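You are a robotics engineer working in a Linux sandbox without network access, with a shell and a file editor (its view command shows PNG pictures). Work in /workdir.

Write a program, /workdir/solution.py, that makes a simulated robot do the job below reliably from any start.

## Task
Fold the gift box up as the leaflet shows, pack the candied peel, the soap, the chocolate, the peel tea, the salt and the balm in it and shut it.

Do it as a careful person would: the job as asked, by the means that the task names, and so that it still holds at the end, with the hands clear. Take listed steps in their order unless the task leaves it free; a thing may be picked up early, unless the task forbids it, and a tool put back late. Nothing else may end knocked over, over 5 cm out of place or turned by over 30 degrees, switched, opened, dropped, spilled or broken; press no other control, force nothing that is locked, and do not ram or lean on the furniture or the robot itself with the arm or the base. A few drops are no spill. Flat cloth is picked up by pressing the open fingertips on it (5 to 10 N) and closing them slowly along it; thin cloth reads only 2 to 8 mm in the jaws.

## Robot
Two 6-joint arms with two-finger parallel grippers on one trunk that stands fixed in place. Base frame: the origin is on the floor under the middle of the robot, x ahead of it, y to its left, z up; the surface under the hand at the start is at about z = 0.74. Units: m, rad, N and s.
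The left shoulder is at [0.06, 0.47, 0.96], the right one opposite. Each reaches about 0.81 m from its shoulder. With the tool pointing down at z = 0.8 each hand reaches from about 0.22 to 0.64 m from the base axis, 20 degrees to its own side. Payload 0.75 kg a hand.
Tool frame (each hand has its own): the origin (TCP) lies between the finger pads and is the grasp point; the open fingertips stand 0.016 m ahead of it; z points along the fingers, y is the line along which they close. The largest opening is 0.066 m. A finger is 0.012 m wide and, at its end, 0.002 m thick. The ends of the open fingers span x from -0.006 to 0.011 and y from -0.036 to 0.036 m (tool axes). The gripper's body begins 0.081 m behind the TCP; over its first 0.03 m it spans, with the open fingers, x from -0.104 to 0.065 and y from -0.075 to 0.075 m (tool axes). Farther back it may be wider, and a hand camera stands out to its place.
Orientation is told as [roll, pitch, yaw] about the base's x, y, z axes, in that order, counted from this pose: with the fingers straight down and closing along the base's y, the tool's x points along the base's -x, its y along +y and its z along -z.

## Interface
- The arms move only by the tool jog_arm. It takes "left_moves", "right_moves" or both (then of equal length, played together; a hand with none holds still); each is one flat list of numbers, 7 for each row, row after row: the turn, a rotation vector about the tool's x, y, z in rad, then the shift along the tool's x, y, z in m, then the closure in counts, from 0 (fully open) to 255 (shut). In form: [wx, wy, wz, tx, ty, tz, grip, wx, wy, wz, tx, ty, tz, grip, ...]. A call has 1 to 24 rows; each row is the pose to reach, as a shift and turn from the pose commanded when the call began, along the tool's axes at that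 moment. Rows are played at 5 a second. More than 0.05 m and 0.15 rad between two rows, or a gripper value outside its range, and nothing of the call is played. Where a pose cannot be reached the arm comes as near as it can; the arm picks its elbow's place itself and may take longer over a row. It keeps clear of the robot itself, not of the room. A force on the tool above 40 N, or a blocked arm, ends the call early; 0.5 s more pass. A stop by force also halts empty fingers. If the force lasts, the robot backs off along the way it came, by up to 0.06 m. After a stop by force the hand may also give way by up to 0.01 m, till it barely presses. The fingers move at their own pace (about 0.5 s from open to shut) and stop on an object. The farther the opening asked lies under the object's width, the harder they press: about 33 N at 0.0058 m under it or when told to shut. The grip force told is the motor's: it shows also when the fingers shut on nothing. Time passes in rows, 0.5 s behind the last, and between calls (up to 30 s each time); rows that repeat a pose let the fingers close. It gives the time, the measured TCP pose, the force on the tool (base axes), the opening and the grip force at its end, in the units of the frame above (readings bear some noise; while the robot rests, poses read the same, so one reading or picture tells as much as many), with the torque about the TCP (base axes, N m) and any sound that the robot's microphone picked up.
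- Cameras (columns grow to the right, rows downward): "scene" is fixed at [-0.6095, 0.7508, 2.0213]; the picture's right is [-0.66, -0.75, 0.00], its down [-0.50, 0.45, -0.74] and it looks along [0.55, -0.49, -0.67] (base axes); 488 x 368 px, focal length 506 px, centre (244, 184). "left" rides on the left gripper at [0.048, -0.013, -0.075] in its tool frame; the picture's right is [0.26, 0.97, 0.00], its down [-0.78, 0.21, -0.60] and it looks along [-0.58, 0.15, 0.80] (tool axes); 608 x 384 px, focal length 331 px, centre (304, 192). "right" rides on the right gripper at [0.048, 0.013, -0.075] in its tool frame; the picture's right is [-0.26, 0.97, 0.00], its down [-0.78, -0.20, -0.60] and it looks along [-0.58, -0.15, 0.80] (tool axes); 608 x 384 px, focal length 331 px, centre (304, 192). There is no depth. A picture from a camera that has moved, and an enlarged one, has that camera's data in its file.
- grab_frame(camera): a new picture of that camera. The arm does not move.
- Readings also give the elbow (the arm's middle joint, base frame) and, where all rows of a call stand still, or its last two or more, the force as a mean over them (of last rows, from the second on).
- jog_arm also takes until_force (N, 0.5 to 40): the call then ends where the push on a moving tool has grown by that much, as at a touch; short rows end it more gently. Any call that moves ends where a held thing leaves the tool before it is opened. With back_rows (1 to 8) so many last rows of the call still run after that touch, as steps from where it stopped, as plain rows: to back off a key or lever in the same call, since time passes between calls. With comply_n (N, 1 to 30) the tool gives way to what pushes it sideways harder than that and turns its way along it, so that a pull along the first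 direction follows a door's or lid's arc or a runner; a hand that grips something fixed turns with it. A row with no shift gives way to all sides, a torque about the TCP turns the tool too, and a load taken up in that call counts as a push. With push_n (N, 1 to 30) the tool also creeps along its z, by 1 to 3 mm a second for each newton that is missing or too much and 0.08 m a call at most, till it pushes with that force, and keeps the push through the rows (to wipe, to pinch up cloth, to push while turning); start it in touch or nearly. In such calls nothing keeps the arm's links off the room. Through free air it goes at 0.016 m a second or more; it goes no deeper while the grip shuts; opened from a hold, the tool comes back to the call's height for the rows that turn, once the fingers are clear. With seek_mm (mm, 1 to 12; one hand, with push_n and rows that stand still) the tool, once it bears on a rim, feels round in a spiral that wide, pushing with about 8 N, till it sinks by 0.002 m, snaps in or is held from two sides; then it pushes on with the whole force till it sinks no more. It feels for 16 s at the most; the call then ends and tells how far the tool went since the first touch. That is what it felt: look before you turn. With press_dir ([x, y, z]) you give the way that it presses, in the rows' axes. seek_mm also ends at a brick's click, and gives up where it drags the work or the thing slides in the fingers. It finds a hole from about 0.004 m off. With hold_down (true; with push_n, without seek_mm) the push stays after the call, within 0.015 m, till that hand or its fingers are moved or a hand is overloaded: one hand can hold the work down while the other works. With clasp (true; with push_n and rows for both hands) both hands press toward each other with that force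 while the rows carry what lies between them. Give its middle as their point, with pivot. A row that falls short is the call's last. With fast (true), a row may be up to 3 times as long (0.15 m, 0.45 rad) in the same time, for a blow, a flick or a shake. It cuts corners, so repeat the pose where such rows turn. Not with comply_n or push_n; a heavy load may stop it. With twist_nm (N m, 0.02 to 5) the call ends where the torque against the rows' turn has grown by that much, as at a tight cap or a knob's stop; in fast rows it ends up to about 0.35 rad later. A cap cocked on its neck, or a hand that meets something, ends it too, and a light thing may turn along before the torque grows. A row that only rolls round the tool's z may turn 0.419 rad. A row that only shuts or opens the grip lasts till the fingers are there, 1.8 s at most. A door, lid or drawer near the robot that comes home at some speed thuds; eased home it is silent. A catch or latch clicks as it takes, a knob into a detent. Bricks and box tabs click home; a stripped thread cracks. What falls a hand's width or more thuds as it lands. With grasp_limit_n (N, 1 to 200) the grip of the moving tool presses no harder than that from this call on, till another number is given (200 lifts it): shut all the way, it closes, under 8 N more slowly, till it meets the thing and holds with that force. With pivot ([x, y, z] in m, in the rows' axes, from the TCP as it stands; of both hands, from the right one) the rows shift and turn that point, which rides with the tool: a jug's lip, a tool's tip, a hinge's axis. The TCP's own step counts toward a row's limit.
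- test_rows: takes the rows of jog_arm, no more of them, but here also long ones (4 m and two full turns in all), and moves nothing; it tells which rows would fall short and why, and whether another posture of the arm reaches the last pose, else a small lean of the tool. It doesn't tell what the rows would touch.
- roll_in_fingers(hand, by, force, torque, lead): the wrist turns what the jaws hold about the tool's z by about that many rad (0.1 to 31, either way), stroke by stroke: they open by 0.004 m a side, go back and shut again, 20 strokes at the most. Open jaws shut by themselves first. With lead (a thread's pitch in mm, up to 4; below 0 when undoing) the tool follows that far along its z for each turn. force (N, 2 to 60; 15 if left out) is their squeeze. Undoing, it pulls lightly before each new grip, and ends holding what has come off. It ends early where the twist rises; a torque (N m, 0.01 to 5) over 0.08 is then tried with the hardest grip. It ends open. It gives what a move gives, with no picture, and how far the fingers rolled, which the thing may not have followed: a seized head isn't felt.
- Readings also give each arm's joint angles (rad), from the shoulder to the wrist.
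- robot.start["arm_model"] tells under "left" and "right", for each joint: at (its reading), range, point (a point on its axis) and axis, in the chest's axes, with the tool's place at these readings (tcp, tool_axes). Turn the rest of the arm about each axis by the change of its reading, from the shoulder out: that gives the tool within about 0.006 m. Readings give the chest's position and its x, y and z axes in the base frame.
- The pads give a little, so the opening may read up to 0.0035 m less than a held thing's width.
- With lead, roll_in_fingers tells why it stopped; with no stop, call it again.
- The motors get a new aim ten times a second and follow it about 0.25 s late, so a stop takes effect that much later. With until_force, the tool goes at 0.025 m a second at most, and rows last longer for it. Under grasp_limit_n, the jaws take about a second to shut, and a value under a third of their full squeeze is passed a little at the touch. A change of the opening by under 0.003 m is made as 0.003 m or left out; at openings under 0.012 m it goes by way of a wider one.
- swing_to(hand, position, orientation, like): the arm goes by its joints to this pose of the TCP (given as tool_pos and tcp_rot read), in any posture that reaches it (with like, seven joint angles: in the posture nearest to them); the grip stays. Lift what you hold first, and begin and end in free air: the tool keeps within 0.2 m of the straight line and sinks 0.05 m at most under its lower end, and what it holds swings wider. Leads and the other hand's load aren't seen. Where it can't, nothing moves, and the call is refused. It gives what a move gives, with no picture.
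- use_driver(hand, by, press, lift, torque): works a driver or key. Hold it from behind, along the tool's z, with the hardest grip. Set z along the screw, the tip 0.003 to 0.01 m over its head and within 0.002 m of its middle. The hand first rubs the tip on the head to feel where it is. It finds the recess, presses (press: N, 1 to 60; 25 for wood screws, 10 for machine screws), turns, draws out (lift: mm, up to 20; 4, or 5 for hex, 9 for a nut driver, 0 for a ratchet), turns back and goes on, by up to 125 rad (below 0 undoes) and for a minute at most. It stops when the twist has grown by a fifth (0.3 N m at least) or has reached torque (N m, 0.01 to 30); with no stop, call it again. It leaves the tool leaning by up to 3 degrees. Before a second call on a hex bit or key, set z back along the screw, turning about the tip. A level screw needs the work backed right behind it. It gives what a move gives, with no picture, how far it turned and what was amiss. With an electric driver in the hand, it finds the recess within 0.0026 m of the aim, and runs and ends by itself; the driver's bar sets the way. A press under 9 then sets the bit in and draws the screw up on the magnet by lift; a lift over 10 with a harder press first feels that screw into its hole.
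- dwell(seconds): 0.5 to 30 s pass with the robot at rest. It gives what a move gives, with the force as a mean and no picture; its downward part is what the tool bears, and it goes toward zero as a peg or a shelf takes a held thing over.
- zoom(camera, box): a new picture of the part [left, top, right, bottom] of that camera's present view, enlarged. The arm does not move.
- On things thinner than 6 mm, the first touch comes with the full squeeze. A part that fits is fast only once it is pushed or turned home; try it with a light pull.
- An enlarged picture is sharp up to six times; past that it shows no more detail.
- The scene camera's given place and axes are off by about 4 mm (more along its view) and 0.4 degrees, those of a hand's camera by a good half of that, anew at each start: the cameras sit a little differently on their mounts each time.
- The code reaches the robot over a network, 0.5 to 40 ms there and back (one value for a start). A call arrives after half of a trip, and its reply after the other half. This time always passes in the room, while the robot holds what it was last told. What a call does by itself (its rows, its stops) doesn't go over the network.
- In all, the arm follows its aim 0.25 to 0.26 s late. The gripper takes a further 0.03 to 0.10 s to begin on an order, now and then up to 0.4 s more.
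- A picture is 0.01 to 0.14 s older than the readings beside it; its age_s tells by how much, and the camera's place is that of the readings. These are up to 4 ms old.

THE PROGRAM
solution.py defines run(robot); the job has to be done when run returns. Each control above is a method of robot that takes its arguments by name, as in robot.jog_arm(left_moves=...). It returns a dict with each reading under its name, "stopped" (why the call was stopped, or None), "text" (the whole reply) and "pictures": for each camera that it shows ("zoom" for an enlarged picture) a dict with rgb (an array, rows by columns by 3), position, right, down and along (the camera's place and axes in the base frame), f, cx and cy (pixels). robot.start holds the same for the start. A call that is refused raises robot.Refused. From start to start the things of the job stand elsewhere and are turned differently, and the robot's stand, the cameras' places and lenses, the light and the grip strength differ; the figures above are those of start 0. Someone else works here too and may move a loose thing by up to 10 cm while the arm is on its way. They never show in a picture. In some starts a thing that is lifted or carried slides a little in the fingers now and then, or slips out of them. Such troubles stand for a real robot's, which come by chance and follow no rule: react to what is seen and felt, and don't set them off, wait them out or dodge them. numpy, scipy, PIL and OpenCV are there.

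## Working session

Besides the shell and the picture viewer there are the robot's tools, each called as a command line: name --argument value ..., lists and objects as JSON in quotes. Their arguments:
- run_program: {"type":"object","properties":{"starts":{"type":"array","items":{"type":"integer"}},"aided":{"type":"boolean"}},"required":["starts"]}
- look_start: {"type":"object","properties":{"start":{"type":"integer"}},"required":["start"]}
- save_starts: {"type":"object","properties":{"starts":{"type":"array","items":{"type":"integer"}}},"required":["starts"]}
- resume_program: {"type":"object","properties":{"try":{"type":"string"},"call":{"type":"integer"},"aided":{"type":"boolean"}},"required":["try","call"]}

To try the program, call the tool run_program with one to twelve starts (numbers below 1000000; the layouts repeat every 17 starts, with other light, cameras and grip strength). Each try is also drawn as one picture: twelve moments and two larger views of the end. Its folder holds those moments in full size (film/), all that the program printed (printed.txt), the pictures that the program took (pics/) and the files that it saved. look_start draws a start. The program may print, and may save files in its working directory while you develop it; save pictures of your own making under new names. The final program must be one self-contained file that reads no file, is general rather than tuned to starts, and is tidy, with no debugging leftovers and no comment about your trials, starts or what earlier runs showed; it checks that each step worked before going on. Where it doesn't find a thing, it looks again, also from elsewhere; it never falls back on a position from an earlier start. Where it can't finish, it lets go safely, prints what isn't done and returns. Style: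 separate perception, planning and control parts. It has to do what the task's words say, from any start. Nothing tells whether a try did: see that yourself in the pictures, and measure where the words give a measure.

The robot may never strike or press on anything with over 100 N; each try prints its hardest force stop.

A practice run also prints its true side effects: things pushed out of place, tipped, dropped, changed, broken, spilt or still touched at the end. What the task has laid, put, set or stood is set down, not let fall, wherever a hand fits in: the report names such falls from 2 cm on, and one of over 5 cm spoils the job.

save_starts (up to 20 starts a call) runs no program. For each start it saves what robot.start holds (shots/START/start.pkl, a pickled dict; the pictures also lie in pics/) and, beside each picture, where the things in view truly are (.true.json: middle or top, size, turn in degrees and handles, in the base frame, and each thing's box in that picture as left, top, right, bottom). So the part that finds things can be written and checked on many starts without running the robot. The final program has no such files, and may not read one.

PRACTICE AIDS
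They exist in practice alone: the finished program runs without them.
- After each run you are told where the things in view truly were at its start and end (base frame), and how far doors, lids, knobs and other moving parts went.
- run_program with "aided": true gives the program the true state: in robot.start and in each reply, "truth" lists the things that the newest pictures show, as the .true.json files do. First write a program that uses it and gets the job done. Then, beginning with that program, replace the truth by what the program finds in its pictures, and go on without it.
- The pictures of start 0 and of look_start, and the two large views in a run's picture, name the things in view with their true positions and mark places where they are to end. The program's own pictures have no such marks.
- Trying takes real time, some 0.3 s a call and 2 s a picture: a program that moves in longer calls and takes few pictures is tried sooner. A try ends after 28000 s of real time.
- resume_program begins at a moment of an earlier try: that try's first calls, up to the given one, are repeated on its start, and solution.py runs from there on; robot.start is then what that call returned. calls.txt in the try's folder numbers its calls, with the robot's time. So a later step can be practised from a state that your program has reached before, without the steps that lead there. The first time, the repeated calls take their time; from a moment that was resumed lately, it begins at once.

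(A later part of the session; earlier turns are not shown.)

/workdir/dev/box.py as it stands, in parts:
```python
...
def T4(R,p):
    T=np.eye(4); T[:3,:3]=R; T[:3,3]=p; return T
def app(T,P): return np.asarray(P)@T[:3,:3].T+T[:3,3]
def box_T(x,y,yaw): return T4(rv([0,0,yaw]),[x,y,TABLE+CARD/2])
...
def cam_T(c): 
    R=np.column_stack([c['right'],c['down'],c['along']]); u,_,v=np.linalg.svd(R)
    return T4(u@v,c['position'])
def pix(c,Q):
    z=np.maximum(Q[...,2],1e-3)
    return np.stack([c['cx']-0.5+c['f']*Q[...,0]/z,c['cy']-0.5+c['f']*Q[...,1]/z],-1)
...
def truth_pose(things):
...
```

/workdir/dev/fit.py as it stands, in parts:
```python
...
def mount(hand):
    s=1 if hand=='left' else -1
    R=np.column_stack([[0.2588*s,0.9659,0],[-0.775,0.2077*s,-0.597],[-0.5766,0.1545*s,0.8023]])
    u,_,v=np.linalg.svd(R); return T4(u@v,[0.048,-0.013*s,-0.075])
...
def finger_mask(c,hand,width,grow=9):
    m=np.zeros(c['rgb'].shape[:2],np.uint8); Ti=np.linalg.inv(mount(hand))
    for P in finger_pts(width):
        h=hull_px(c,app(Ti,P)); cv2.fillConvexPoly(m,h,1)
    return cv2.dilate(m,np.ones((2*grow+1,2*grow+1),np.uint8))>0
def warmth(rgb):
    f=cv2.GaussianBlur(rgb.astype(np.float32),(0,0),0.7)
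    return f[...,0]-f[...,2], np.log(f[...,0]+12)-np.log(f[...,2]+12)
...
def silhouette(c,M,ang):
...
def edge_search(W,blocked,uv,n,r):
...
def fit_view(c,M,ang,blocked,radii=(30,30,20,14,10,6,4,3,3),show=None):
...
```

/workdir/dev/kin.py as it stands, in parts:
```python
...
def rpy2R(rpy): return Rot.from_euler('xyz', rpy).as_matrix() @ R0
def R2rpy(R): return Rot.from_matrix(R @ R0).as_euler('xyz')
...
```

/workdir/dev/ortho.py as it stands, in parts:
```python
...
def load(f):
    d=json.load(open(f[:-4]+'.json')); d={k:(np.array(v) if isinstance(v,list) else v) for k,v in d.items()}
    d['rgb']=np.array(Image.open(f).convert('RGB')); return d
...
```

View /workdir/m.png

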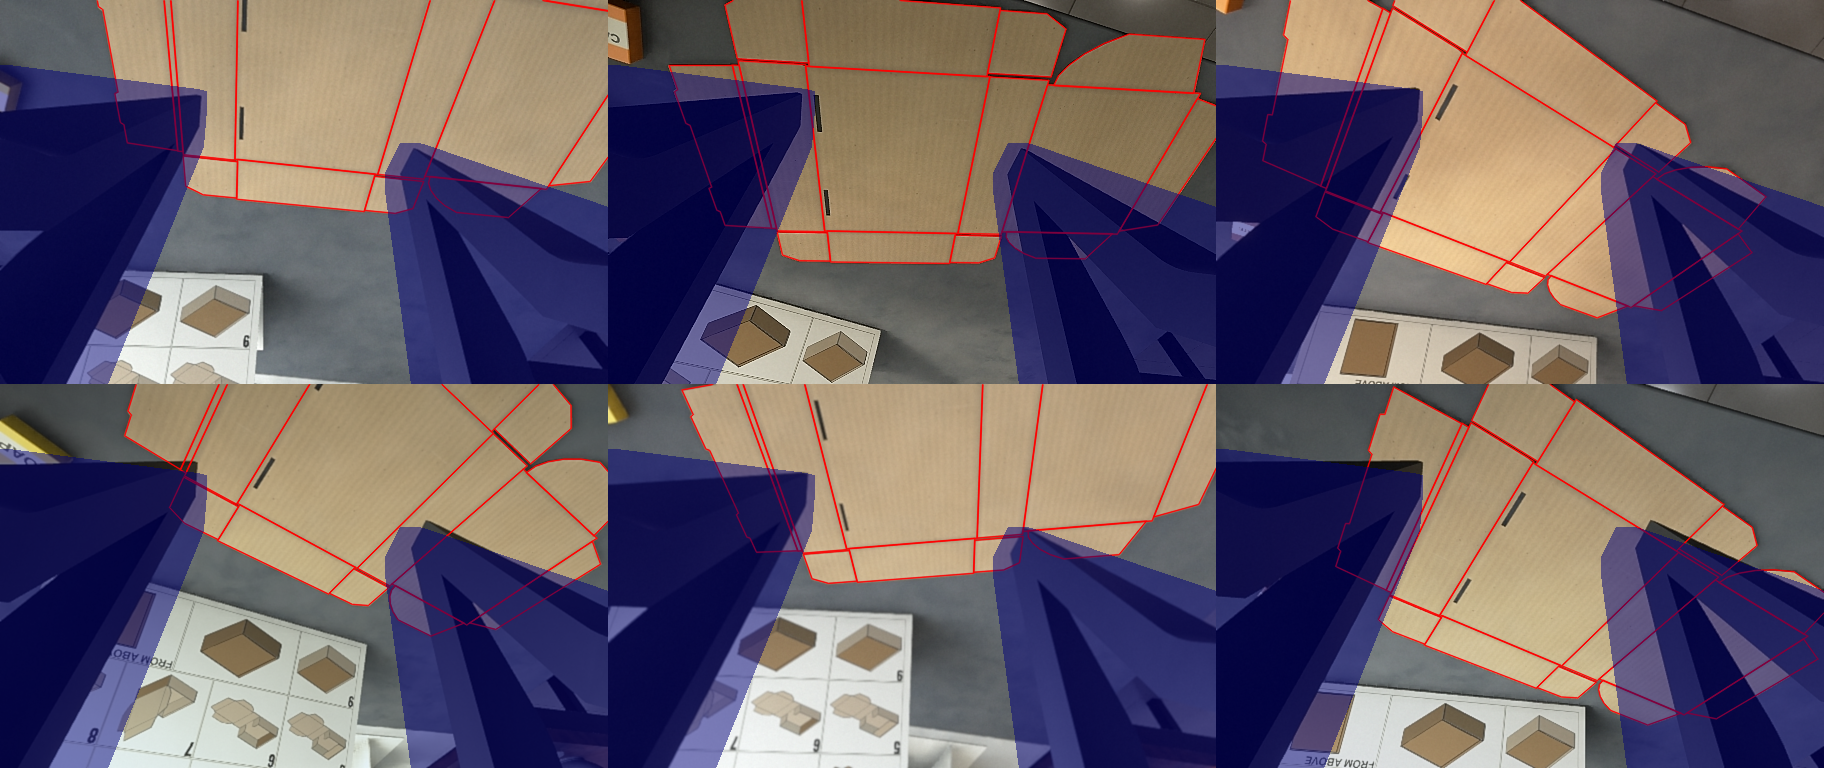

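```bash
cd /workdir; cat > solution.py <<'EOF'
import numpy as np, sys, json, pickle
sys.path.insert(0,'/workdir/dev')
from fit import *
def run(robot):
    rng=np.random.default_rng(1); log=[]
    tp=truth_pose(robot.start['truth']); B=box_T(*tp)
    park={'left':[0.3,0.5,1.05],'right':[0.3,-0.5,1.05]}
    for hand,other in (('left','right'),('right','left')):
        robot.swing_to(hand=other,position=park[other],orientation=[0,0,0])
        k=0
        while k<22:
            p=rng.uniform([0.25,-0.2,0.81],[0.52,0.3,0.98])
            R=rv(np.append(rng.normal(0,0.45,2),0))@rv([0,0,rng.uniform(-3,3)])@R0
            if R[2,2]>-0.7: continue
            q=ik(hand,p,R)
            if q is None or q[1]>1.15 or q[2]<0.15 or abs(q[3])>2 or q[4]>2.1 or q[4]<0.2 or abs(q[5])>2.9: continue
            c=dict(rgb=np.zeros((384,608,3),np.uint8),f=331,cx=304,cy=192)
            M=np.linalg.inv(T4(R,p)@mount(hand))@B
            idx,Q,n,_=silhouette(c,M,{}); fm=finger_mask(c,hand,0.066); uv=pix(c,Q).astype(int)
            if len(Q)==0 or (~fm[uv[:,1],uv[:,0]]).sum()<130: continue
            try: r=robot.swing_to(hand=hand,position=list(p),orientation=list(R2rpy(R)))
            except robot.Refused as e: print(e); continue
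            r0=r; r=robot.dwell(seconds=0.5)
            c=robot.grab_frame(camera=hand)['pictures'][hand]; k+=1
            log.append(dict(hand=hand,cmd=T4(R,p),r=r,r0=r0,c=c))
    pickle.dump((tp,log),open('calib.pkl','wb'))
EOF
```

```text
(no output)
```

run_program --starts '[0,3]' --aided true

```text
start 0: the program ran to its end; ended at 146 s after 134 calls; force stops 0; side effects: none; picture: runs/006_start0/film.png
truly, at the start (base frame, m): gift box middle [0.389, 0.055, 0.741], turned 5.0 degrees; candied peel middle [0.307, -0.25, 0.749], turned -78.0 degrees; gift box inside top [0.389, 0.056, 0.743], turned 5.0 degrees; soap middle [0.458, -0.26, 0.749], turned -114.0 degrees; chocolate middle [0.572, -0.211, 0.748], turned -71.0 degrees; peel tea middle [0.346, -0.36, 0.749], turned -88.0 degrees; salt middle [0.421, -0.405, 0.749], turned -118.0 degrees; balm middle [0.502, -0.364, 0.748], turned -120.0 degrees; gift box left side middle [0.265, 0.044, 0.741], turned to -0.0 degrees (shut 90.0, open 0.0); gift box front wall middle [0.398, -0.054, 0.741], turned to -0.0 degrees (shut 90.0, open 0.0); gift box left front ear middle [0.274, -0.063, 0.741], turned to -0.0 degrees (shut 90.0, open 0.0); gift box wall top middle [0.401, -0.085, 0.741], turned to -0.0 degrees (shut 90.0, open 0.0); gift box back wall middle [0.38, 0.163, 0.741], turned to -0.0 degrees (shut 90.0, open 0.0); gift box inner wall middle [0.403, -0.115, 0.741], turned to -0.0 degrees (shut 90.0, open 0.0); gift box left back ear middle [0.256, 0.151, 0.741], turned to 0.0 degrees (shut 90.0, open 0.0); gift box right side middle [0.512, 0.065, 0.741], turned to 0.0 degrees (shut 90.0, open 0.0)
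truly, at the end (base frame, m): gift box middle [0.389, 0.055, 0.741], turned 5.0 degrees; candied peel middle [0.307, -0.25, 0.749], turned -78.0 degrees; gift box inside top [0.389, 0.056, 0.743], turned 5.0 degrees; soap middle [0.458, -0.26, 0.749], turned -114.0 degrees; chocolate middle [0.572, -0.211, 0.748], turned -71.0 degrees; peel tea middle [0.346, -0.36, 0.749], turned -88.0 degrees; salt middle [0.421, -0.405, 0.749], turned -118.0 degrees; balm middle [0.502, -0.364, 0.748], turned -120.0 degrees; gift box inner wall middle [0.403, -0.115, 0.741], turned to -0.0 degrees (shut 90.0, open 0.0); gift box wall top middle [0.401, -0.085, 0.741], turned to -0.0 degrees (shut 90.0, open 0.0); gift box front wall middle [0.398, -0.054, 0.741], turned to -0.0 degrees (shut 90.0, open 0.0); gift box right front ear middle [0.521, -0.042, 0.741], turned to -0.0 degrees (shut 90.0, open 0.0); gift box left front ear middle [0.274, -0.063, 0.741], turned to -0.0 degrees (shut 90.0, open 0.0); gift box right side middle [0.512, 0.065, 0.741], turned to 0.0 degrees (shut 90.0, open 0.0); gift box left side middle [0.265, 0.044, 0.741], turned to -0.0 degrees (shut 90.0, open 0.0); gift box lid flap middle [0.362, 0.366, 0.741], turned to 0.0 degrees (shut 90.0, open 0.0)
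truly, parts that move: gift box left side turns from 90 (shut) to 0 (open) degrees: -0 at the start, -0 to -0 on the way, -0 at the end; gift box front wall turns from 90 (shut) to 0 (open) degrees: -0 at the start, -0 to -0 on the way, -0 at the end; gift box left front ear turns from 90 (shut) to 0 (open) degrees: -0 at the start, -0 to -0 on the way, -0 at the end; gift box wall top turns from 90 (shut) to 0 (open) degrees: -0 at the start, -0 to -0 on the way, -0 at the end; gift box back wall turns from 90 (shut) to 0 (open) degrees: -0 at the start, -0 to -0 on the way, -0 at the end; gift box inner wall turns from 90 (shut) to 0 (open) degrees: -0 at the start, -0 to -0 on the way, -0 at the end; gift box left back ear turns from 90 (shut) to 0 (open) degrees: 0 at the start, 0 to 0 on the way, 0 at the end; gift box right side turns from 90 (shut) to 0 (open) degrees: 0 at the start, 0 to 0 on the way, 0 at the end

start 3: the program ran to its end; ended at 130 s after 134 calls; force stops 0; side effects: none; picture: runs/006_start3/film.png
truly, at the start (base frame, m): gift box middle [0.419, 0.076, 0.741], turned -19.0 degrees; candied peel middle [0.336, -0.234, 0.749], turned -115.0 degrees; gift box inside top [0.42, 0.078, 0.743], turned -19.0 degrees; soap middle [0.477, -0.219, 0.749], turned -124.0 degrees; chocolate middle [0.555, -0.181, 0.748], turned -68.0 degrees; peel tea middle [0.368, -0.338, 0.749], turned -103.0 degrees; salt middle [0.475, -0.369, 0.749], turned -107.0 degrees; balm middle [0.556, -0.395, 0.748], turned -84.0 degrees; gift box front wall middle [0.384, -0.027, 0.741], turned to -0.0 degrees (shut 90.0, open 0.0); gift box wall top middle [0.374, -0.056, 0.741], turned to -0.0 degrees (shut 90.0, open 0.0); gift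 box inner wall middle [0.364, -0.085, 0.741], turned to -0.0 degrees (shut 90.0, open 0.0); gift box left front ear middle [0.267, 0.015, 0.741], turned to -0.0 degrees (shut 90.0, open 0.0); gift box left side middle [0.302, 0.117, 0.741], turned to 0.0 degrees (shut 90.0, open 0.0); gift box right front ear middle [0.501, -0.066, 0.741], turned to -0.0 degrees (shut 90.0, open 0.0); gift box right side middle [0.537, 0.036, 0.741], turned to 0.0 degrees (shut 90.0, open 0.0); gift box back wall middle [0.455, 0.18, 0.741], turned to -0.0 degrees (shut 90.0, open 0.0)
truly, at the end (base frame, m): gift box middle [0.419, 0.076, 0.741], turned -19.0 degrees; gift box inside top [0.42, 0.078, 0.743], turned -19.0 degrees; soap middle [0.477, -0.219, 0.749], turned -124.0 degrees; chocolate middle [0.555, -0.181, 0.748], turned -68.0 degrees; salt middle [0.475, -0.369, 0.749], turned -107.0 degrees; balm middle [0.556, -0.395, 0.748], turned -84.0 degrees; gift box inner wall middle [0.364, -0.085, 0.741], turned to -0.0 degrees (shut 90.0, open 0.0); gift box wall top middle [0.374, -0.056, 0.741], turned to -0.0 degrees (shut 90.0, open 0.0); gift box left front ear middle [0.267, 0.015, 0.741], turned to -0.0 degrees (shut 90.0, open 0.0); gift box front wall middle [0.384, -0.027, 0.741], turned to -0.0 degrees (shut 90.0, open 0.0); gift box left side middle [0.302, 0.117, 0.741], turned to 0.0 degrees (shut 90.0, open 0.0); gift box right front ear middle [0.501, -0.066, 0.741], turned to -0.0 degrees (shut 90.0, open 0.0); gift box right side middle [0.537, 0.036, 0.741], turned to 0.0 degrees (shut 90.0, open 0.0); gift box left back ear middle [0.337, 0.219, 0.741], turned to 0.0 degrees (shut 90.0, open 0.0); gift box back wall middle [0.455, 0.18, 0.741],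 turned to -0.0 degrees (shut 90.0, open 0.0); gift box right back ear middle [0.572, 0.137, 0.741], turned to 0.0 degrees (shut 90.0, open 0.0)
truly, parts that move: gift box front wall turns from 90 (shut) to 0 (open) degrees: -0 at the start, -0 to -0 on the way, -0 at the end; gift box wall top turns from 90 (shut) to 0 (open) degrees: -0 at the start, -0 to -0 on the way, -0 at the end; gift box inner wall turns from 90 (shut) to 0 (open) degrees: -0 at the start, -0 to -0 on the way, -0 at the end; gift box left front ear turns from 90 (shut) to 0 (open) degrees: -0 at the start, -0 to -0 on the way, -0 at the end; gift box left side turns from 90 (shut) to 0 (open) degrees: 0 at the start, 0 to 0 on the way, 0 at the end; gift box right front ear turns from 90 (shut) to 0 (open) degrees: -0 at the start, -0 to -0 on the way, -0 at the end; gift box right side turns from 90 (shut) to 0 (open) degrees: 0 at the start, 0 to 0 on the way, 0 at the end; gift box back wall turns from 90 (shut) to 0 (open) degrees: -0 at the start, -0 to -0 on the way, -0 at the end
```

```bash
cd /workdir/dev; cat > an_cal.py <<'EOF'
from fit import *
import pickle,sys
from scipy.optimize import least_squares
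np.set_printoptions(precision=1,suppress=True,linewidth=170)
def axes(hand,q):
    s=-1 if hand=='left' else 1
    A=rv([0,0,s*q[0]]); e=SH[hand]+A@rv([0,q[1]+OFF,0])@[0,0,L1]; F=A@rv([0,q[1]+q[2],0]); w=e+F@[0,0,L2]
    G=F@rv([0,0,s*q[3]]); H=G@rv([0,q[4],0]); R=H@rv([0,0,s*q[5]])
    ax=np.array([[0,0,s],A[:,1],A[:,1],s*F[:,2],G[:,1],s*H[:,2]]); pt=np.array([SH[hand],SH[hand],e,w,w,w])
    return ax,pt,w+L3*R[:,2],R
def jac(hand,q):
    ax,pt,p,R=axes(hand,q); return np.vstack([np.cross(ax,p-pt).T,ax.T])
def grav(hand,q):
    ax,pt,p,R=axes(hand,q); e,w=pt[2],pt[3]
    ms=[(0.8,(pt[0]+e*2)/3,1),(0.75,(e+w)/2,3),(0.6,w+0.07*R[:,2]-0.012*R[:,0],5)]
    return np.array([sum(m*9.81*np.dot(np.cross(c-pt[j],[0,0,-1]),ax[j]) for m,c,k in ms if k>=j) for j in range(6)])
if __name__=='__main__':
  D={}
  for run in ['006_start0','006_start3']:
    tp,log=pickle.load(open(f'../runs/{run}/calib.pkl','rb'))
    for L in log:
        h=L['hand'];r=L['r'];c=L['c']
        Tt=T4(rpy2R(r[h+'_tcp_rot']),r[h+'_tool_pos']); q=np.delete(r[h+'_joint angles'],2)
        qc=ik(h,L['cmd'][:3,3],L['cmd'][:3,:3],q[4]<0)
        M=np.linalg.inv(cam_T(c))@box_T(*tp)
        M2,n,e=fit_view(c,M,{},finger_mask(c,h,0.066,14),radii=(50,50,40,30,20,14,10,6,4,3,3))
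        mo=np.linalg.inv(Tt)@cam_T(c)
        Tr=box_T(*tp)@np.linalg.inv(M2)@np.linalg.inv(mo)
        err=np.r_[Tr[:3,3]-Tt[:3,3],vr(Tr[:3,:3]@Tt[:3,:3].T)]
        D.setdefault((run,h),[]).append(dict(q=q,qc=qc,err=err,n=n,e=e,R=Tt[:3,:3],f=r[h+'_mean force']))
        if run=='006_start0' and len(D[run,h])<12: print(h[0],n,round(e,2),err[:3]*1000,np.degrees(err[3:]),'| q-qc mrad',(q-qc)*1000,(Tt[:3,3]-L['cmd'][:3,3])*1000,'g',grav(h,q)[1:5])
  pickle.dump(D,open('cal_D.pkl','wb'))
EOF
python3 an_cal.py
```

```text
l 140 0.29 [3.8 5.5 3.5] [-2.6 -1.2  0.1] | q-qc mrad [ 4.3  6.9  6.3 -7.3 -3.7  4.1] [-3.4  0.  -5.8] g [ 6.7  2.2 -0.2 -0.2]
l 112 0.19 [-2.6  0.2  1.1] [-2.   1.8 -1.2] | q-qc mrad [-5.5 33.4 12.7  0.7  0.  -6.8] [ -1.    3.5 -17.2] g [ 6.4  2.7 -0.1 -0.1]
l 140 0.24 [-1.1 -0.7  0.6] [-2.   2.7 -1. ] | q-qc mrad [-3.1  8.4 18.1 -4.3 -6.9 -7.2] [ 0.7  3.7 -7.8] g [ 7.4  2.6  0.  -0.2]
l 109 0.28 [2.7 2.2 0.9] [-1.3  0.  -0.2] | q-qc mrad [ 6.5 27.8 -0.6 -4.1  1.1  5.8] [ -5.4  -0.6 -11.8] g [ 5.5  2.1 -0.1 -0. ]
l 134 0.18 [-1.4  0.3  1.9] [-2.   1.  -0.9] | q-qc mrad [-4.  28.8 12.  -4.4  0.2 -4.2] [ -2.9   4.4 -15.1] g [ 5.4  2.6 -0.1 -0. ]
l 122 0.2 [-1.8 -0.1 -0.5] [-0.8  2.9 -0.7] | q-qc mrad [-3.6 12.6 10.5  4.2  1.3 -5.9] [-0.7  4.4 -8. ] g [ 7.5  2.6  0.1 -0.2]
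l 112 0.19 [-0.3  2.  -2.9] [ 0.4  2.7 -1. ] | q-qc mrad [-3.4 10.1 16.7  6.9 -5.8 -7. ] [ -0.1   4.3 -11. ] g [ 7.6  2.7  0.2 -0.1]
l 121 0.22 [-1.5 -1.7  1.8] [-1.3  1.3 -0.7] | q-qc mrad [ 7.3 26.6  0.5 -8.3  2.5  9.3] [ -2.9   1.1 -11.5] g [ 5.2  2.6 -0.   0. ]
l 114 0.21 [-1.4  1.7 -1.7] [-0.1  0.7 -0.4] | q-qc mrad [-4.7 19.1  4.6  3.3  1.2 -4.6] [ 0.4  3.2 -9. ] g [3.7 2.6 0.1 0.1]
l 111 0.18 [0.6 1.7 2.8] [-2.  -0.6 -0.7] | q-qc mrad [ 3.6  5.7 17.2 -4.7 -4.3  4.3] [-5.2  0.7 -8.3] g [ 5.6  2.7 -0.2 -0. ]
l 115 0.18 [-6.   2.8 -3.9] [0.3 3.1 0.1] | q-qc mrad [-4.5  8.7 10.9  7.8 -3.7 -8.1] [-0.8  3.9 -6.2] g [ 6.1  2.4  0.2 -0.2]
r 130 0.17 [ 3.9 -7.3  2.8] [-2.3  1.4 -1.9] | q-qc mrad [-4.3  5.6 18.6 -0.7  3.1  1.7] [-3.5 -5.9 -7.8] g [ 4.8  2.6 -0.1  0. ]
r 152 0.29 [-3.  -2.9  1.9] [-0.7  3.2  0.2] | q-qc mrad [  5.1   6.1  -2.7 -13.    1.4  12.8] [-1.8  0.2 -3.3] g [ 5.5  2.1 -0.2 -0.1]
r 128 0.14 [ 0.5 -3.4  3.2] [-2.7  0.  -2.2] | q-qc mrad [-3.4 28.6 14.4  0.8  1.  -3.1] [ -0.8  -3.8 -16. ] g [ 5.8  2.8  0.  -0. ]
r 130 0.17 [ 3.1 -6.3  5.2] [-3.2  1.  -1.5] | q-qc mrad [ 3.3  6.5  2.5 -3.3 -1.7  5.3] [-1.4  0.4 -3.7] g [ 6.1  2.6 -0.1 -0.1]
r 153 0.17 [-1.  -6.3  1.8] [-2.5  2.5 -0.7] | q-qc mrad [ 0.4 11.8 12.4 -8.2  1.8  5.7] [ -2.9  -3.  -10.3] g [ 7.1  2.8 -0.2 -0. ]
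r 88 0.51 [-17.1  14.9 -22.6] [-1.1 -6.  -0.4] | q-qc mrad [ 4.2  6.7  0.7 -9.6 -3.1  2.6] [-1.  -0.2 -5.4] g [ 7.1  2.6 -0.3 -0.1]
r 192 0.23 [-0.4 -6.8  0.8] [-1.8  2.2 -1.3] | q-qc mrad [-5.7 28.4 -0.7  1.3  5.3 -5.1] [ -1.6  -4.1 -12.1] g [ 5.2  2.3 -0.1  0.1]
r 154 0.17 [ 2.9 -5.9  0.7] [-1.1 -0.8 -2.9] | q-qc mrad [-4.3 20.1 -1.4  6.   3.8 -6.5] [ 0.5 -0.9 -6.4] g [3.1 2.7 0.2 0.1]
r 140 0.15 [ 2.6 -6.4  1.8] [-0.2 -2.3 -2.7] | q-qc mrad [-3.4  9.9 12.8 10.3  2.4  1. ] [-0.7 -5.  -8.7] g [ 6.1  2.6  0.2 -0.1]
r 150 0.2 [ 1.6 -9.6 -1.6] [-2.   1.5 -1.8] | q-qc mrad [ 3.5 27.9 -1.9 -6.4  8.3 10.5] [ -1.8  -0.6 -13.4] g [ 5.   2.8 -0.1  0.2]
r 117 0.12 [ 1.2 -4.2  3. ] [-2.3 -1.  -2.4] | q-qc mrad [-5.2  6.2 18.3  4.  -1.9 -6.8] [-0.8 -5.3 -7.6] g [ 6.1  2.7  0.1 -0. ]
```

```bash
cd /workdir/dev; cat > an_cal2.py <<'EOF'
from an_cal import *
D=pickle.load(open('cal_D.pkl','rb'))
def skew(v): return np.array([[0,-v[2],v[1]],[v[2],0,-v[0]],[-v[1],v[0],0]])
def feats(h,d,mode):
    q=d['q'];J=jac(h,q);g=grav(h,q);R=d['R']; cols=[];names=[]
    def add(n,M):
        M=M.reshape(6,-1); cols.append(M); names.extend([n]*M.shape[1])
    add('off',J)
    add('tt',np.vstack([R,np.zeros((3,3))]))
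    if 'r' in mode: add('tr',np.vstack([np.zeros((3,3)),R[:,:2].tolist() and R])[:,:2])
    if 'g' in mode: add('g',(J*g)[:,1:5]/[6,2.5,0.2,0.2])
    if 's' in mode: add('s',(J*np.tanh(g/0.02))[:,3:6])
    if 'b' in mode: add('b',np.hstack([np.vstack([np.eye(3),np.zeros((3,3))]),np.vstack([-skew(fk(h,q)[0]-SH[h]),np.eye(3)])[:,:2]]))
    if 'f' in mode: add('f',J*np.sign(d['qc']-q+np.array([0,.018,.008,0,0,0])))
    if 'w' in mode: add('w',np.vstack([np.zeros((3,3)),np.eye(3)]))
    if 'l' in mode: add('l',J*(q-[0.9,0.6,1.3,0,1.3,0]))
    return np.hstack(cols),names
for mode in sys.argv[1:]:
  print('mode',mode)
  for k,L in D.items():
    L=[d for d in L if d['e']<0.35 and d['n']>90]; h=k[1]
    A=np.vstack([feats(h,d,mode)[0] for d in L]); b=np.concatenate([d['err'] for d in L]); w=np.tile([1,1,1,.2,.2,.2],len(L))
    x=np.linalg.solve((A*w[:,None]).T@(A*w[:,None])+1e-4*np.eye(A.shape[1]),(A*w[:,None]).T@(b*w))
    e=(b-A@x).reshape(-1,6); nm=np.array(feats(h,L[0],mode)[1])
    print(k,len(L),'res',e[:,:3].std(0)*1000,np.degrees(e[:,3:].std(0)).round(2).tolist(),*[f'{n}{x[nm==n]*1000}' for n in dict.fromkeys(nm)])
EOF
python3 an_cal2.py '' r g rg rgs rgb rgf rgl rgw
```

```text
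mode 
('006_start0', 'left') 22 res [0.7 0.9 0.6] [0.11, 0.14, 0.08] off[-14.4  -1.1   3.8  35.9   1.9 -43.8] tt[ 1.4 -0.8 -0.7]
('006_start0', 'right') 21 res [0.9 1.6 1.8] [0.18, 0.19, 0.12] off[ -3.9  18.  -23.  -16.4  45.2  39.8] tt[ 1.4  1.1 -4.1]
('006_start3', 'left') 21 res [1.4 1.2 0.6] [0.24, 0.37, 0.13] off[ 41.1   3.8   3.1 -91.5 -29.2  32.8] tt[-5.1 -2.4  3.8]
('006_start3', 'right') 21 res [0.7 0.8 0.7] [0.06, 0.13, 0.08] off[ 13.4  13.  -14.1 -41.6   9.5 -67.1] tt[ 3.3  4.3 -0.6]
mode r
('006_start0', 'left') 22 res [0.7 0.9 0.6] [0.09, 0.13, 0.07] off[-14.3  -1.1   3.8  35.7   1.8 -43.7] tt[ 1.4 -0.8 -0.6] tr[-0.8  1. ]
('006_start0', 'right') 21 res [0.9 1.6 1.7] [0.17, 0.26, 0.13] off[ -4.   16.4 -21.8 -15.9  43.1  39.6] tt[ 1.5  1.2 -3.8] tr[-2.7  3.1]
('006_start3', 'left') 21 res [1.4 1.1 0.6] [0.24, 0.31, 0.15] off[ 40.3   4.5   2.  -87.5 -27.4  30.6] tt[-5.3 -2.3  3.8] tr[-1.9 -7.7]
('006_start3', 'right') 21 res [0.7 0.8 0.7] [0.08, 0.15, 0.08] off[ 13.5  12.3 -13.5 -41.8   8.5 -67. ] tt[ 3.3  4.3 -0.4] tr[-1.   1.7]
mode g
('006_start0', 'left') 22 res [0.6 0.9 0.5] [0.12, 0.15, 0.09] off[-14.2  -1.2  -1.9  35.6   2.1 -43.4] tt[ 1.2 -0.9 -0.6] g[-0.5  6.   1.7  1.9]
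('006_start0', 'right') 21 res [0.9 1.6 1.6] [0.23, 0.16, 0.1] off[ -3.3  30.3 -26.1 -17.4  45.   40.5] tt[ 1.6  1.1 -4.5] g[-10.5   1.9  -1.7   0.6]
('006_start3', 'left') 21 res [1.4 1.2 0.7] [0.24, 0.34, 0.13] off[ 41.2   1.7 -12.2 -92.3 -29.9  33.3] tt[-5.1 -2.6  3.9] g[ 1.2 15.9  0.8  0. ]
('006_start3', 'right') 21 res [0.7 0.8 0.6] [0.09, 0.14, 0.08] off[ 13.4  18.1 -12.3 -41.5   9.9 -67.2] tt[ 3.4  4.3 -0.7] g[-4.3 -2.6 -0.   1. ]
mode rg
('006_start0', 'left') 22 res [0.6 0.9 0.5] [0.11, 0.15, 0.08] off[-14.2  -1.1  -1.1  35.5   2.1 -43.4] tt[ 1.2 -0.9 -0.5] tr[-0.9  0.3] g[-0.6  5.3  1.6  1.9]
('006_start0', 'right') 21 res [0.8 1.5 1.6] [0.24, 0.2, 0.09] off[ -3.3  28.2 -25.3 -17.7  41.   40.2] tt[ 1.9  1.3 -4.4] tr[-3.8  4.3] g[-9.9  3.1 -4.5 -0. ]
('006_start3', 'left') 21 res [1.4 1.1 0.6] [0.25, 0.29, 0.13] off[ 40.2   4.1  -3.9 -88.6 -26.9  31. ] tt[-5.3 -2.4  3.9] tr[-1.5 -7.6] g[-0.   5.7  2.1  0.6]
('006_start3', 'right') 21 res [0.7 0.7 0.6] [0.1, 0.15, 0.08] off[ 13.5  17.2 -12.4 -41.7   8.9 -67.1] tt[ 3.4  4.4 -0.6] tr[-0.8  1.5] g[-3.9 -2.1 -0.5  0.9]
mode rgs
('006_start0', 'left') 22 res [0.6 0.9 0.5] [0.12, 0.15, 0.07] off[-14.2  -1.   -1.2  35.7   2.1 -43.5] tt[ 1.2 -0.9 -0.5] tr[-0.9  0.3] g[-0.7  5.3  3.8  1.5] s[-1.7  0.2 -0.6]
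('006_start0', 'right') 21 res [0.8 1.5 1.6] [0.24, 0.2, 0.08] off[ -3.3  28.1 -26.5 -17.6  41.4  40.3] tt[ 2.   1.3 -4.4] tr[-3.8  4.5] g[-9.9  3.9 -4.1 -2.1] s[-0.5  1.2  0.8]
('006_start3', 'left') 21 res [1.4 1.1 0.6] [0.27, 0.29, 0.12] off[ 40.1   4.8  -3.3 -88.3 -27.1  30.8] tt[-5.3 -2.3  3.8] tr[-1.9 -8. ] g[-0.4  5.1 -1.9  2.5] s[ 2.8 -1.3 -3. ]
('006_start3', 'right') 21 res [0.7 0.7 0.6] [0.1, 0.15, 0.08] off[ 13.5  17.3 -12.5 -41.9   8.9 -67.4] tt[ 3.4  4.4 -0.6] tr[-0.8  1.4] g[-3.9 -1.9 -1.6  0.6] s[ 0.9  0.1 -0.8]
mode rgb
('006_start0', 'left') 22 res [0.6 0.7 0.5] [0.06, 0.13, 0.06] off[-13.9   5.4   0.6  37.8   3.2 -43.9] tt[ 1.1 -0.9 -1.5] tr[-0.3  1.5] g[-3.2 -1.2 -0.1 -0.8] b[-0.7  1.2 -1.8  0.2 -4.2]
('006_start0', 'right') 21 res [0.6 0.4 0.9] [0.13, 0.13, 0.08] off[  6.3   7.2   1.7 -12.8  37.9  47.8] tt[ 2.1  3.  -4.6] tr[-2.2  1.2] g[ 2.3 -0.2  1.4  0.3] b[  8.9   1.3  -1.4   3.3 -10.3]
('006_start3', 'left') 21 res [0.5 0.6 0.4] [0.05, 0.12, 0.05] off[ 24.2   2.5  -3.8 -86.9 -24.6  16. ] tt[-5.6 -0.9  3.3] tr[-2.5 -2.3] g[-0.1  2.7  0.4 -1.4] b[-6.4 -5.1 -2.9  2.  -5.5]
('006_start3', 'right') 21 res [0.6 0.5 0.5] [0.07, 0.12, 0.08] off[ 13.5  -0.3  -3.4 -40.5   9.9 -66.7] tt[ 4.   4.3 -2. ] tr[-1.7 -0.6] g[ 0.2 -0.4 -0.2 -0.9] b[ 1.9  2.9 -2.4 -5.1 -0.2]
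mode rgf
('006_start0', 'left') 22 res [0.6 0.8 0.5] [0.11, 0.15, 0.08] off[-14.4  -2.    2.6  35.5   2.5 -43.7] tt[ 1.1 -0.9 -0.3] tr[-0.7  0.2] g[-0.2  1.8  2.5  2.4] f[ 1.1 -0.3 -0.3  1.   0.3  0.9]
('006_start0', 'right') 21 res [0.8 1.4 1.5] [0.25, 0.2, 0.11] off[ -3.2  31.  -31.5 -17.5  40.3  40.1] tt[ 2.   1.3 -4.8] tr[-3.4  4.2] g[-11.8   8.4  -4.9  -0.9] f[-1.   0.7  0.3 -0.6 -1.1 -0.8]
('006_start3', 'left') 21 res [1.3 1.1 0.6] [0.25, 0.29, 0.14] off[ 40.4   4.8  -4.2 -88.3 -27.5  31. ] tt[-5.3 -2.3  3.7] tr[-1.4 -7.6] g[-0.2  6.1  2.9  0.2] f[-0.9 -0.2  0.1  0.9 -0.5  0.6]
('006_start3', 'right') 21 res [0.7 0.7 0.6] [0.1, 0.15, 0.08] off[ 13.5  17.7 -12.6 -41.7   8.9 -67. ] tt[ 3.4  4.4 -0.6] tr[-0.9  1.4] g[-4.5 -1.8 -0.4  0.9] f[0.1 0.3 0.  0.2 0.1 0.5]
mode rgl
('006_start0', 'left') 22 res [0.6 0.8 0.5] [0.09, 0.14, 0.1] off[-14.   -1.8   3.1  35.5   1.9 -43.6] tt[ 0.8 -1.  -0.1] tr[-0.6  0.8] g[-1.2  2.4  0.4  1.2] l[ 5.3  0.3 -1.   0.1 -0.9  1. ]
('006_start0', 'right') 21 res [0.7 0.9 1.5] [0.24, 0.2, 0.17] off[ -3.7  16.2 -54.6 -18.6  39.2  38.6] tt[ 2.7  2.2 -6.5] tr[-3.9  2.7] g[ 7.1 24.8 -3.2 -1.6] l[-14.2  -7.6   9.6   1.    2.9  -3.1]
('006_start3', 'left') 21 res [0.9 1.1 0.6] [0.3, 0.25, 0.15] off[ 42.1 -12.5   0.6 -88.5 -25.9  32.4] tt[-5.5 -2.   2.9] tr[-0.2 -8.8] g[19.  -2.2  4.8  8.2] l[-13.3 -11.5   5.2   3.   16.8  -0.9]
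('006_start3', 'right') 21 res [0.6 0.5 0.7] [0.11, 0.14, 0.06] off[ 13.5   4.  -19.1 -41.3   8.7 -67.4] tt[ 3.7  4.5 -1.4] tr[-0.5  1.1] g[10.3  1.7 -0.6  0.9] l[-4.6 -9.6  3.7 -0.4  2.  -0. ]
mode rgw
('006_start0', 'left') 22 res [0.6 0.8 0.6] [0.06, 0.14, 0.08] off[-15.4   4.9  -1.7  38.9   3.2 -42.9] tt[ 1.2 -0.8 -1.6] tr[-0.   1.9] g[-3.   4.8  1.4 -0.8] w[-2.  -7.2 -2.9]
('006_start0', 'right') 21 res [1.  1.2 1.2] [0.11, 0.15, 0.15] off[ -8.2  20.3 -11.8  -5.8  39.3  56. ] tt[ 1.9  1.6 -3.2] tr[-1.8  1.7] g[-5.1 -8.4 -4.2  1.6] w[-13.1  -5.9  25.7]
('006_start3', 'left') 21 res [1.4 1.1 0.6] [0.08, 0.16, 0.06] off[ 40.7   8.1   2.  -85.8 -25.7  15.6] tt[-5.7 -2.2  3.3] tr[-3.6 -1.8] g[-2.  -0.8 -0.   1.2] w[-2.4 -9.9 16.3]
('006_start3', 'right') 21 res [0.7 0.7 0.6] [0.1, 0.12, 0.1] off[ 13.7  16.1 -12.  -42.    8.3 -68.6] tt[ 3.5  4.4 -0.4] tr[-1.3 -0.1] g[-3.4 -2.1 -0.6  0.9] w[-2.2  0.9 -2.4]
```

```bash
cd /workdir/dev
cat > an3.py <<'EOF'
from an_cal import *
np.set_printoptions(precision=2,suppress=True,linewidth=170)
for run in ['006_start0','006_start3']:
  tp,log=pickle.load(open(f'../runs/{run}/calib.pkl','rb'))
  for hand in ('left','right'):
    E=[];T=[];G=[];E0=[]
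    for L in log:
        h=L['hand'];r=L['r']
        if h!=hand: continue
        q=np.delete(r[h+'_joint angles'],2); qc=ik(h,L['cmd'][:3,3],L['cmd'][:3,:3],q[4]<0)
        qq=ik(h,r[h+'_tool_pos'],rpy2R(r[h+'_tcp_rot']),q[4]<0)
        E.append(qq-qc);T.append(jac(h,q).T@np.r_[r[h+'_mean force'],r[h+'_ft_torque']]);G.append(grav(h,q))
        E0.append(q-np.delete(L['r0'][h+'_joint angles'],2))
    E,T,G=map(np.array,(E,T,G)); print(run,hand,'settle',np.abs(E0).max(0)*1000)
    for j in range(6):
        A=np.column_stack([E[:,j],G[:,j],np.ones(len(E))]); x=np.linalg.lstsq(A,T[:,j],rcond=None)[0]
        print('  ',j,'k,g,c',x,'res',(T[:,j]-A@x).std().round(2),'E mrad',np.percentile(E[:,j]*1000,[0,15,50,85,100]).round(0),'T',np.percentile(T[:,j],[0,15,50,85,100]))
EOF
python3 an3.py
python3 - <<'EOF'
from PIL import Image
import numpy as np
W=Image.new('RGB',(1600,800))
k=0
for i in (1,4):
  im=Image.open(f'/workdir/shots/{i}/pics/000_left.png'); im=Image.fromarray((255*(np.array(im)/255)**0.5).astype(np.uint8))
  for b in ((140,70,240,170),(375,125,475,225)):
    W.paste(im.crop(b).resize((400,400),Image.BICUBIC),(k*400,0)); k+=1
k=0
for f,b in (('010_zoom',(350,70,410,130)),('017_zoom',(345,135,415,205)),('007_zoom',(340,125,410,195)),('014_zoom',(340,70,400,130))):
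    W.paste(Image.open(f'/workdir/runs/005_start7/pics/{f}.png').crop(b).resize((400,400),Image.BICUBIC),(k*400,400)); k+=1
W.save('/workdir/m.png')
EOF
```

```text
006_start0 left settle [ 4.  4. 17. 11. 16. 13.]
   0 k,g,c [30.45  0.   -0.03] res 0.35 E mrad [-6. -5. -4.  5.  8.] T [-0.91 -0.33 -0.05  0.27  0.86]
   1 k,g,c [24.94  0.1  -0.64] res 0.69 E mrad [ 2.  8. 18. 28. 33.] T [-1.02 -0.07  0.26  1.4   1.63]
   2 k,g,c [229.15   0.1   -1.96] res 1.11 E mrad [-7.  1.  8. 16. 19.] T [-2.52 -2.09  0.05  2.62  3.16]
   3 k,g,c [-2.89 -0.15  0.02] res 0.22 E mrad [-10.  -5.  -1.   5.   7.] T [-0.41 -0.23  0.01  0.26  0.35]
   4 k,g,c [-60.91  -4.84  -0.31] res 1.04 E mrad [-7. -4.  1.  4.  6.] T [-1.63 -1.31 -0.46  1.46  2.2 ]
   5 k,g,c [12.59 -0.54 -0.01] res 0.04 E mrad [-8. -7. -4.  6. 10.] T [-0.14 -0.1  -0.05  0.1   0.12]
006_start0 right settle [ 2.  2.  6.  8.  7. 14.]
   0 k,g,c [60.87  0.   -0.02] res 0.61 E mrad [-6. -4. -1.  4.  6.] T [-1.38 -0.61 -0.05  0.63  1.18]
   1 k,g,c [34.88  0.36 -2.45] res 0.84 E mrad [ 6.  7. 13. 29. 37.] T [-1.58 -0.45  0.33  1.37  2.17]
   2 k,g,c [264.74  -1.8    2.82] res 0.84 E mrad [-3. -2.  7. 19. 23.] T [-2.78 -2.34 -0.17  3.01  4.04]
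   3 k,g,c [-15.     0.69   0.08] res 0.25 E mrad [-13.  -8.  -1.   3.  10.] T [-0.37 -0.2   0.05  0.33  0.69]
   4 k,g,c [-178.93   -1.22    0.3 ] res 1.43 E mrad [-8. -4.  1.  3.  9.] T [-1.95 -1.57 -0.11  1.84  3.22]
   5 k,g,c [ 6.67 -0.21  0.  ] res 0.05 E mrad [-8. -6.  2.  8. 13.] T [-0.1  -0.06  0.02  0.09  0.13]
006_start3 left settle [ 1.  5.  7.  9. 11. 12.]
   0 k,g,c [63.    0.   -0.19] res 0.45 E mrad [-5. -4.  0.  4.  5.] T [-1.26 -0.81 -0.07  0.33  0.55]
   1 k,g,c [ 4.35  0.23 -0.91] res 0.67 E mrad [ 4.  6. 15. 30. 37.] T [-1.22 -0.19  0.32  1.21  1.97]
   2 k,g,c [273.98  -1.46   1.47] res 1.23 E mrad [-2. -1.  5. 19. 24.] T [-3.41 -2.75 -0.88  2.92  3.49]
   3 k,g,c [-6.67 -0.3   0.12] res 0.19 E mrad [-12.  -1.   2.   6.   8.] T [-0.23 -0.08  0.05  0.3   0.49]
   4 k,g,c [55.27 -7.44  0.02] res 1.62 E mrad [-6. -4. -1.  5.  9.] T [-2.6  -1.75 -0.42  1.95  3.11]
   5 k,g,c [10.71 -0.39  0.01] res 0.04 E mrad [-11.  -7.   1.   6.  12.] T [-0.11 -0.07  0.02  0.09  0.11]
006_start3 right settle [ 2.  4.  9. 11.  8.  9.]
   0 k,g,c [101.5    0.     0.05] res 0.73 E mrad [-9. -5. -3.  6.  6.] T [-1.65 -0.83 -0.05  1.16  1.55]
   1 k,g,c [27.62  0.27 -1.65] res 0.87 E mrad [ 5.  7. 14. 30. 35.] T [-2.04 -0.01  0.52  1.58  1.93]
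   2 k,g,c [249.81   0.4   -3.09] res 1.34 E mrad [-3. -0. 11. 19. 21.] T [-2.76 -2.29  0.71  3.26  4.17]
   3 k,g,c [-15.85   0.49   0.01] res 0.24 E mrad [-12.  -3.   0.   6.   9.] T [-0.45 -0.23 -0.    0.26  0.48]
   4 k,g,c [59.03 -2.78  0.44] res 1.79 E mrad [-7. -4. -1.  5.  6.] T [-2.11 -1.9  -0.18  2.22  3.34]
   5 k,g,c [11.85 -0.78  0.  ] res 0.05 E mrad [-8. -5.  3.  5. 10.] T [-0.17 -0.03  0.02  0.1   0.16]
```

View /workdir/m.png

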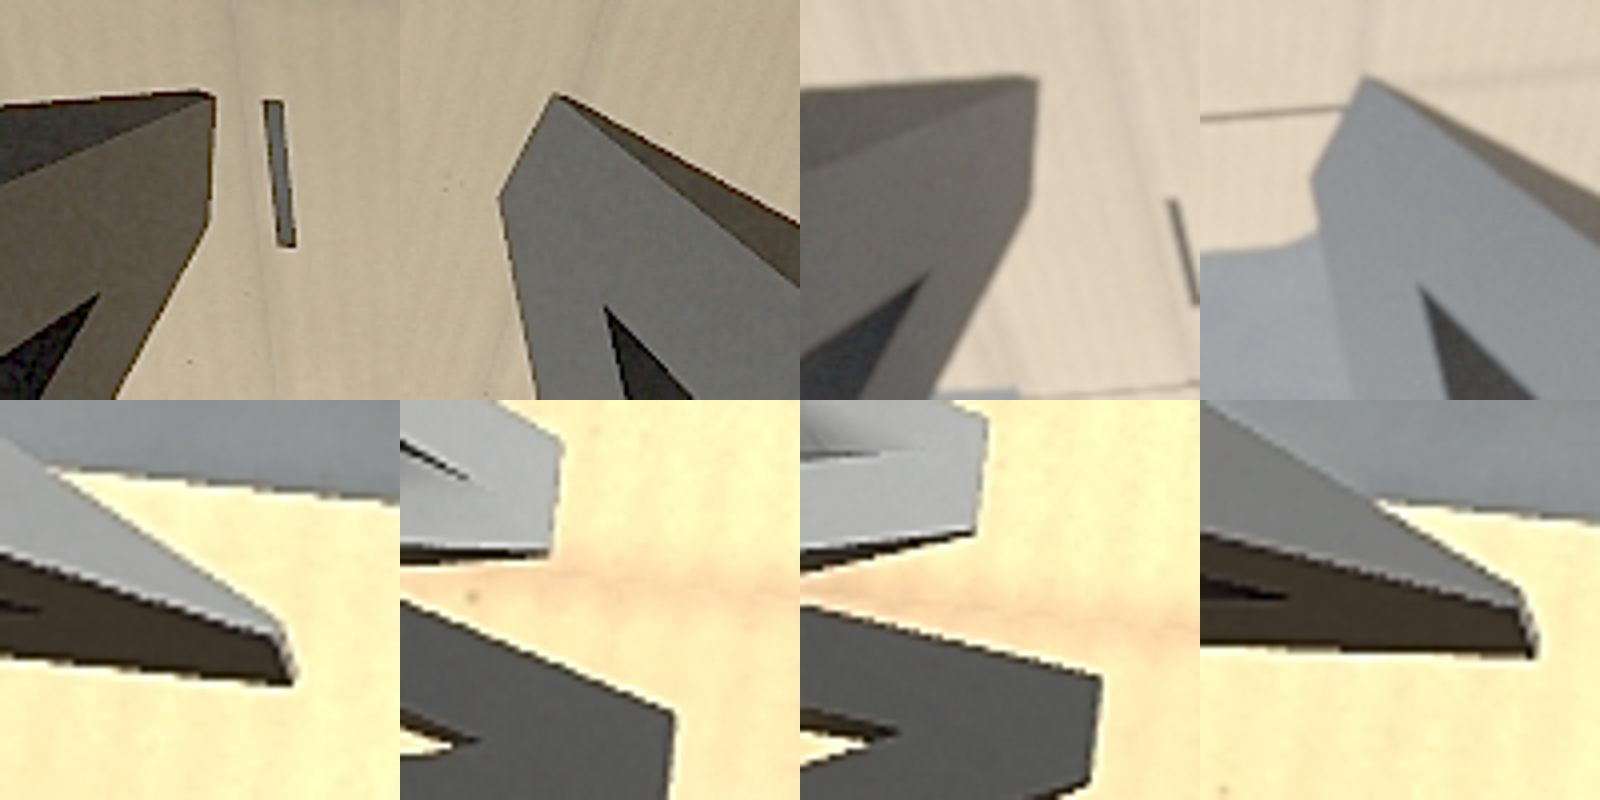

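```bash
cd /workdir/dev; cat > an_tip.py <<'EOF'
from fit import *
import pickle
from scipy.optimize import least_squares
np.set_printoptions(precision=4,suppress=True,linewidth=170)
def segs(g,w=0.066):
    x1,x2,s1,s2,t,sy=g; out=[]
    for s in (1,-1):
        m=np.array([1,s,1]); y=w/2
        for a,b,k in (((x2+0.0015,y,.016),(x1-0.0015,y,.016),8),((x2-s2*.002,y,.014),(x2-s2*.04,y,-.024),16),((x1+s1*.003,y+t+sy*.003,.013),(x1+s1*.03,y+t+sy*.03,-.014),16)):
            a=np.array(a)*m;b=np.array(b)*m
            for u in np.linspace(0,1,k): out.append([*(a+u*(b-a)),*(b-a),0.002,s*(y+0.002),-0.002])
    return np.array(out)
def proj(c,hand,g,d):
    S=segs(g); Ti=np.linalg.inv(mount(hand)); uv=pix(c,app(Ti,S[:,:3]-d)); t=pix(c,app(Ti,S[:,:3]+1e-2*S[:,3:6]-d))-uv
    t/=np.linalg.norm(t,axis=1,keepdims=True); n=np.stack([t[:,1],-t[:,0]],1)
    n*=np.sign(((uv-pix(c,app(Ti,S[:,6:]-d)))*n).sum(1))[:,None]
    return uv,n
V=[]
for i in range(17):
    s=pickle.load(open(f'../shots/{i}/start.pkl','rb')); V.append(('left',s['pictures']['left']))
g=np.array([0.009,-0.003,0.27,0.27,0.002,0.27]); d=np.zeros((len(V),3))
for r in (25,25,15,8,4,3):
    obs=[]
    for (h,c),di in zip(V,d):
        W=warmth(c['rgb']); uv,n=proj(c,h,g,di); lum=cv2.GaussianBlur(c['rgb'][...,0].astype(np.float32),(0,0),0.7)
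        off,ok=edge_search((lum,np.where((W[1]>0.25)&(lum>100),1,0).astype(np.float32)),np.zeros((384,608),np.float32),uv,-n,r); obs.append((uv-n*off[:,None],n,ok))
    def res(x):
        dd=x[6:].reshape(-1,3); out=[dd.ravel()*100]
        for (h,c),di,(p,n,ok) in zip(V,dd,obs): out.append((((proj(c,h,x[:6],di)[0]-p)*n).sum(1))[ok])
        return np.concatenate(out)
    s=least_squares(res,np.r_[g,d.ravel()],loss='cauchy',f_scale=r/5,x_scale='jac',max_nfev=8); g=s.x[:6]; d=s.x[6:].reshape(-1,3)
    print(r,g,np.median(abs(s.fun)),sum(o[2].sum() for o in obs))
print((d*1000).round(1).tolist(),d.std(0))
M=[]
for run in ['006_start0']:
  tp,log=pickle.load(open(f'../runs/{run}/calib.pkl','rb'))
  for h in ('left','right'):
    print(h,np.mean([np.linalg.inv(T4(rpy2R(L['r'][h+'_tcp_rot']),L['r'][h+'_tool_pos']))@cam_T(L['c']) for L in log if L['hand']==h],0))
EOF
python3 an_tip.py
```

```text
25 [ 0.009  -0.003   0.2699  0.268   0.002   0.2696] 4.528546800653108 1086
25 [ 0.009  -0.0012  0.2667  0.1626  0.002   0.2631] 1.1107264821084488 1093
15 [ 0.009  -0.0011  0.2643  0.166   0.002   0.2569] 0.7259889987552189 1093
8 [ 0.009  -0.0006  0.2411  0.2051  0.0019  0.304 ] 0.286163373572909 1052
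4 [ 0.009  -0.0006  0.2366  0.2144  0.0019  0.3127] 0.18820149389552449 1048
3 [ 0.0096 -0.0003  0.2145  0.2149  0.0007  0.3902] 0.14460623132483175 1023
[[2.1, -0.7, -1.1], [1.0, 0.8, 1.5], [-0.7, -1.5, 0.2], [-4.3, -0.2, 3.2], [0.2, -0.3, -0.4], [-5.0, -2.6, 3.1], [3.0, -0.8, -1.7], [0.6, -1.8, -0.5], [0.8, 1.2, -2.2], [-2.4, 1.2, 3.7], [-0.7, 0.3, 1.9], [-2.0, 0.1, 8.9], [1.1, -1.3, 0.9], [0.6, 0.9, -3.3], [-0.9, 1.6, 0.7], [1.4, 4.0, 0.7], [2.7, -2.6, -0.9]] [0.0022 0.0016 0.0027]
left [[ 0.2546 -0.7758 -0.5773  0.0479]
 [ 0.967   0.2045  0.1518 -0.0123]
 [ 0.0003 -0.5969  0.8023 -0.0748]
 [ 0.      0.      0.      1.    ]]
right [[-0.2576 -0.776  -0.5757  0.0477]
 [ 0.9662 -0.2063 -0.1542  0.0107]
 [ 0.0009 -0.596   0.803  -0.0751]
 [ 0.      0.      0.      1.    ]]
```

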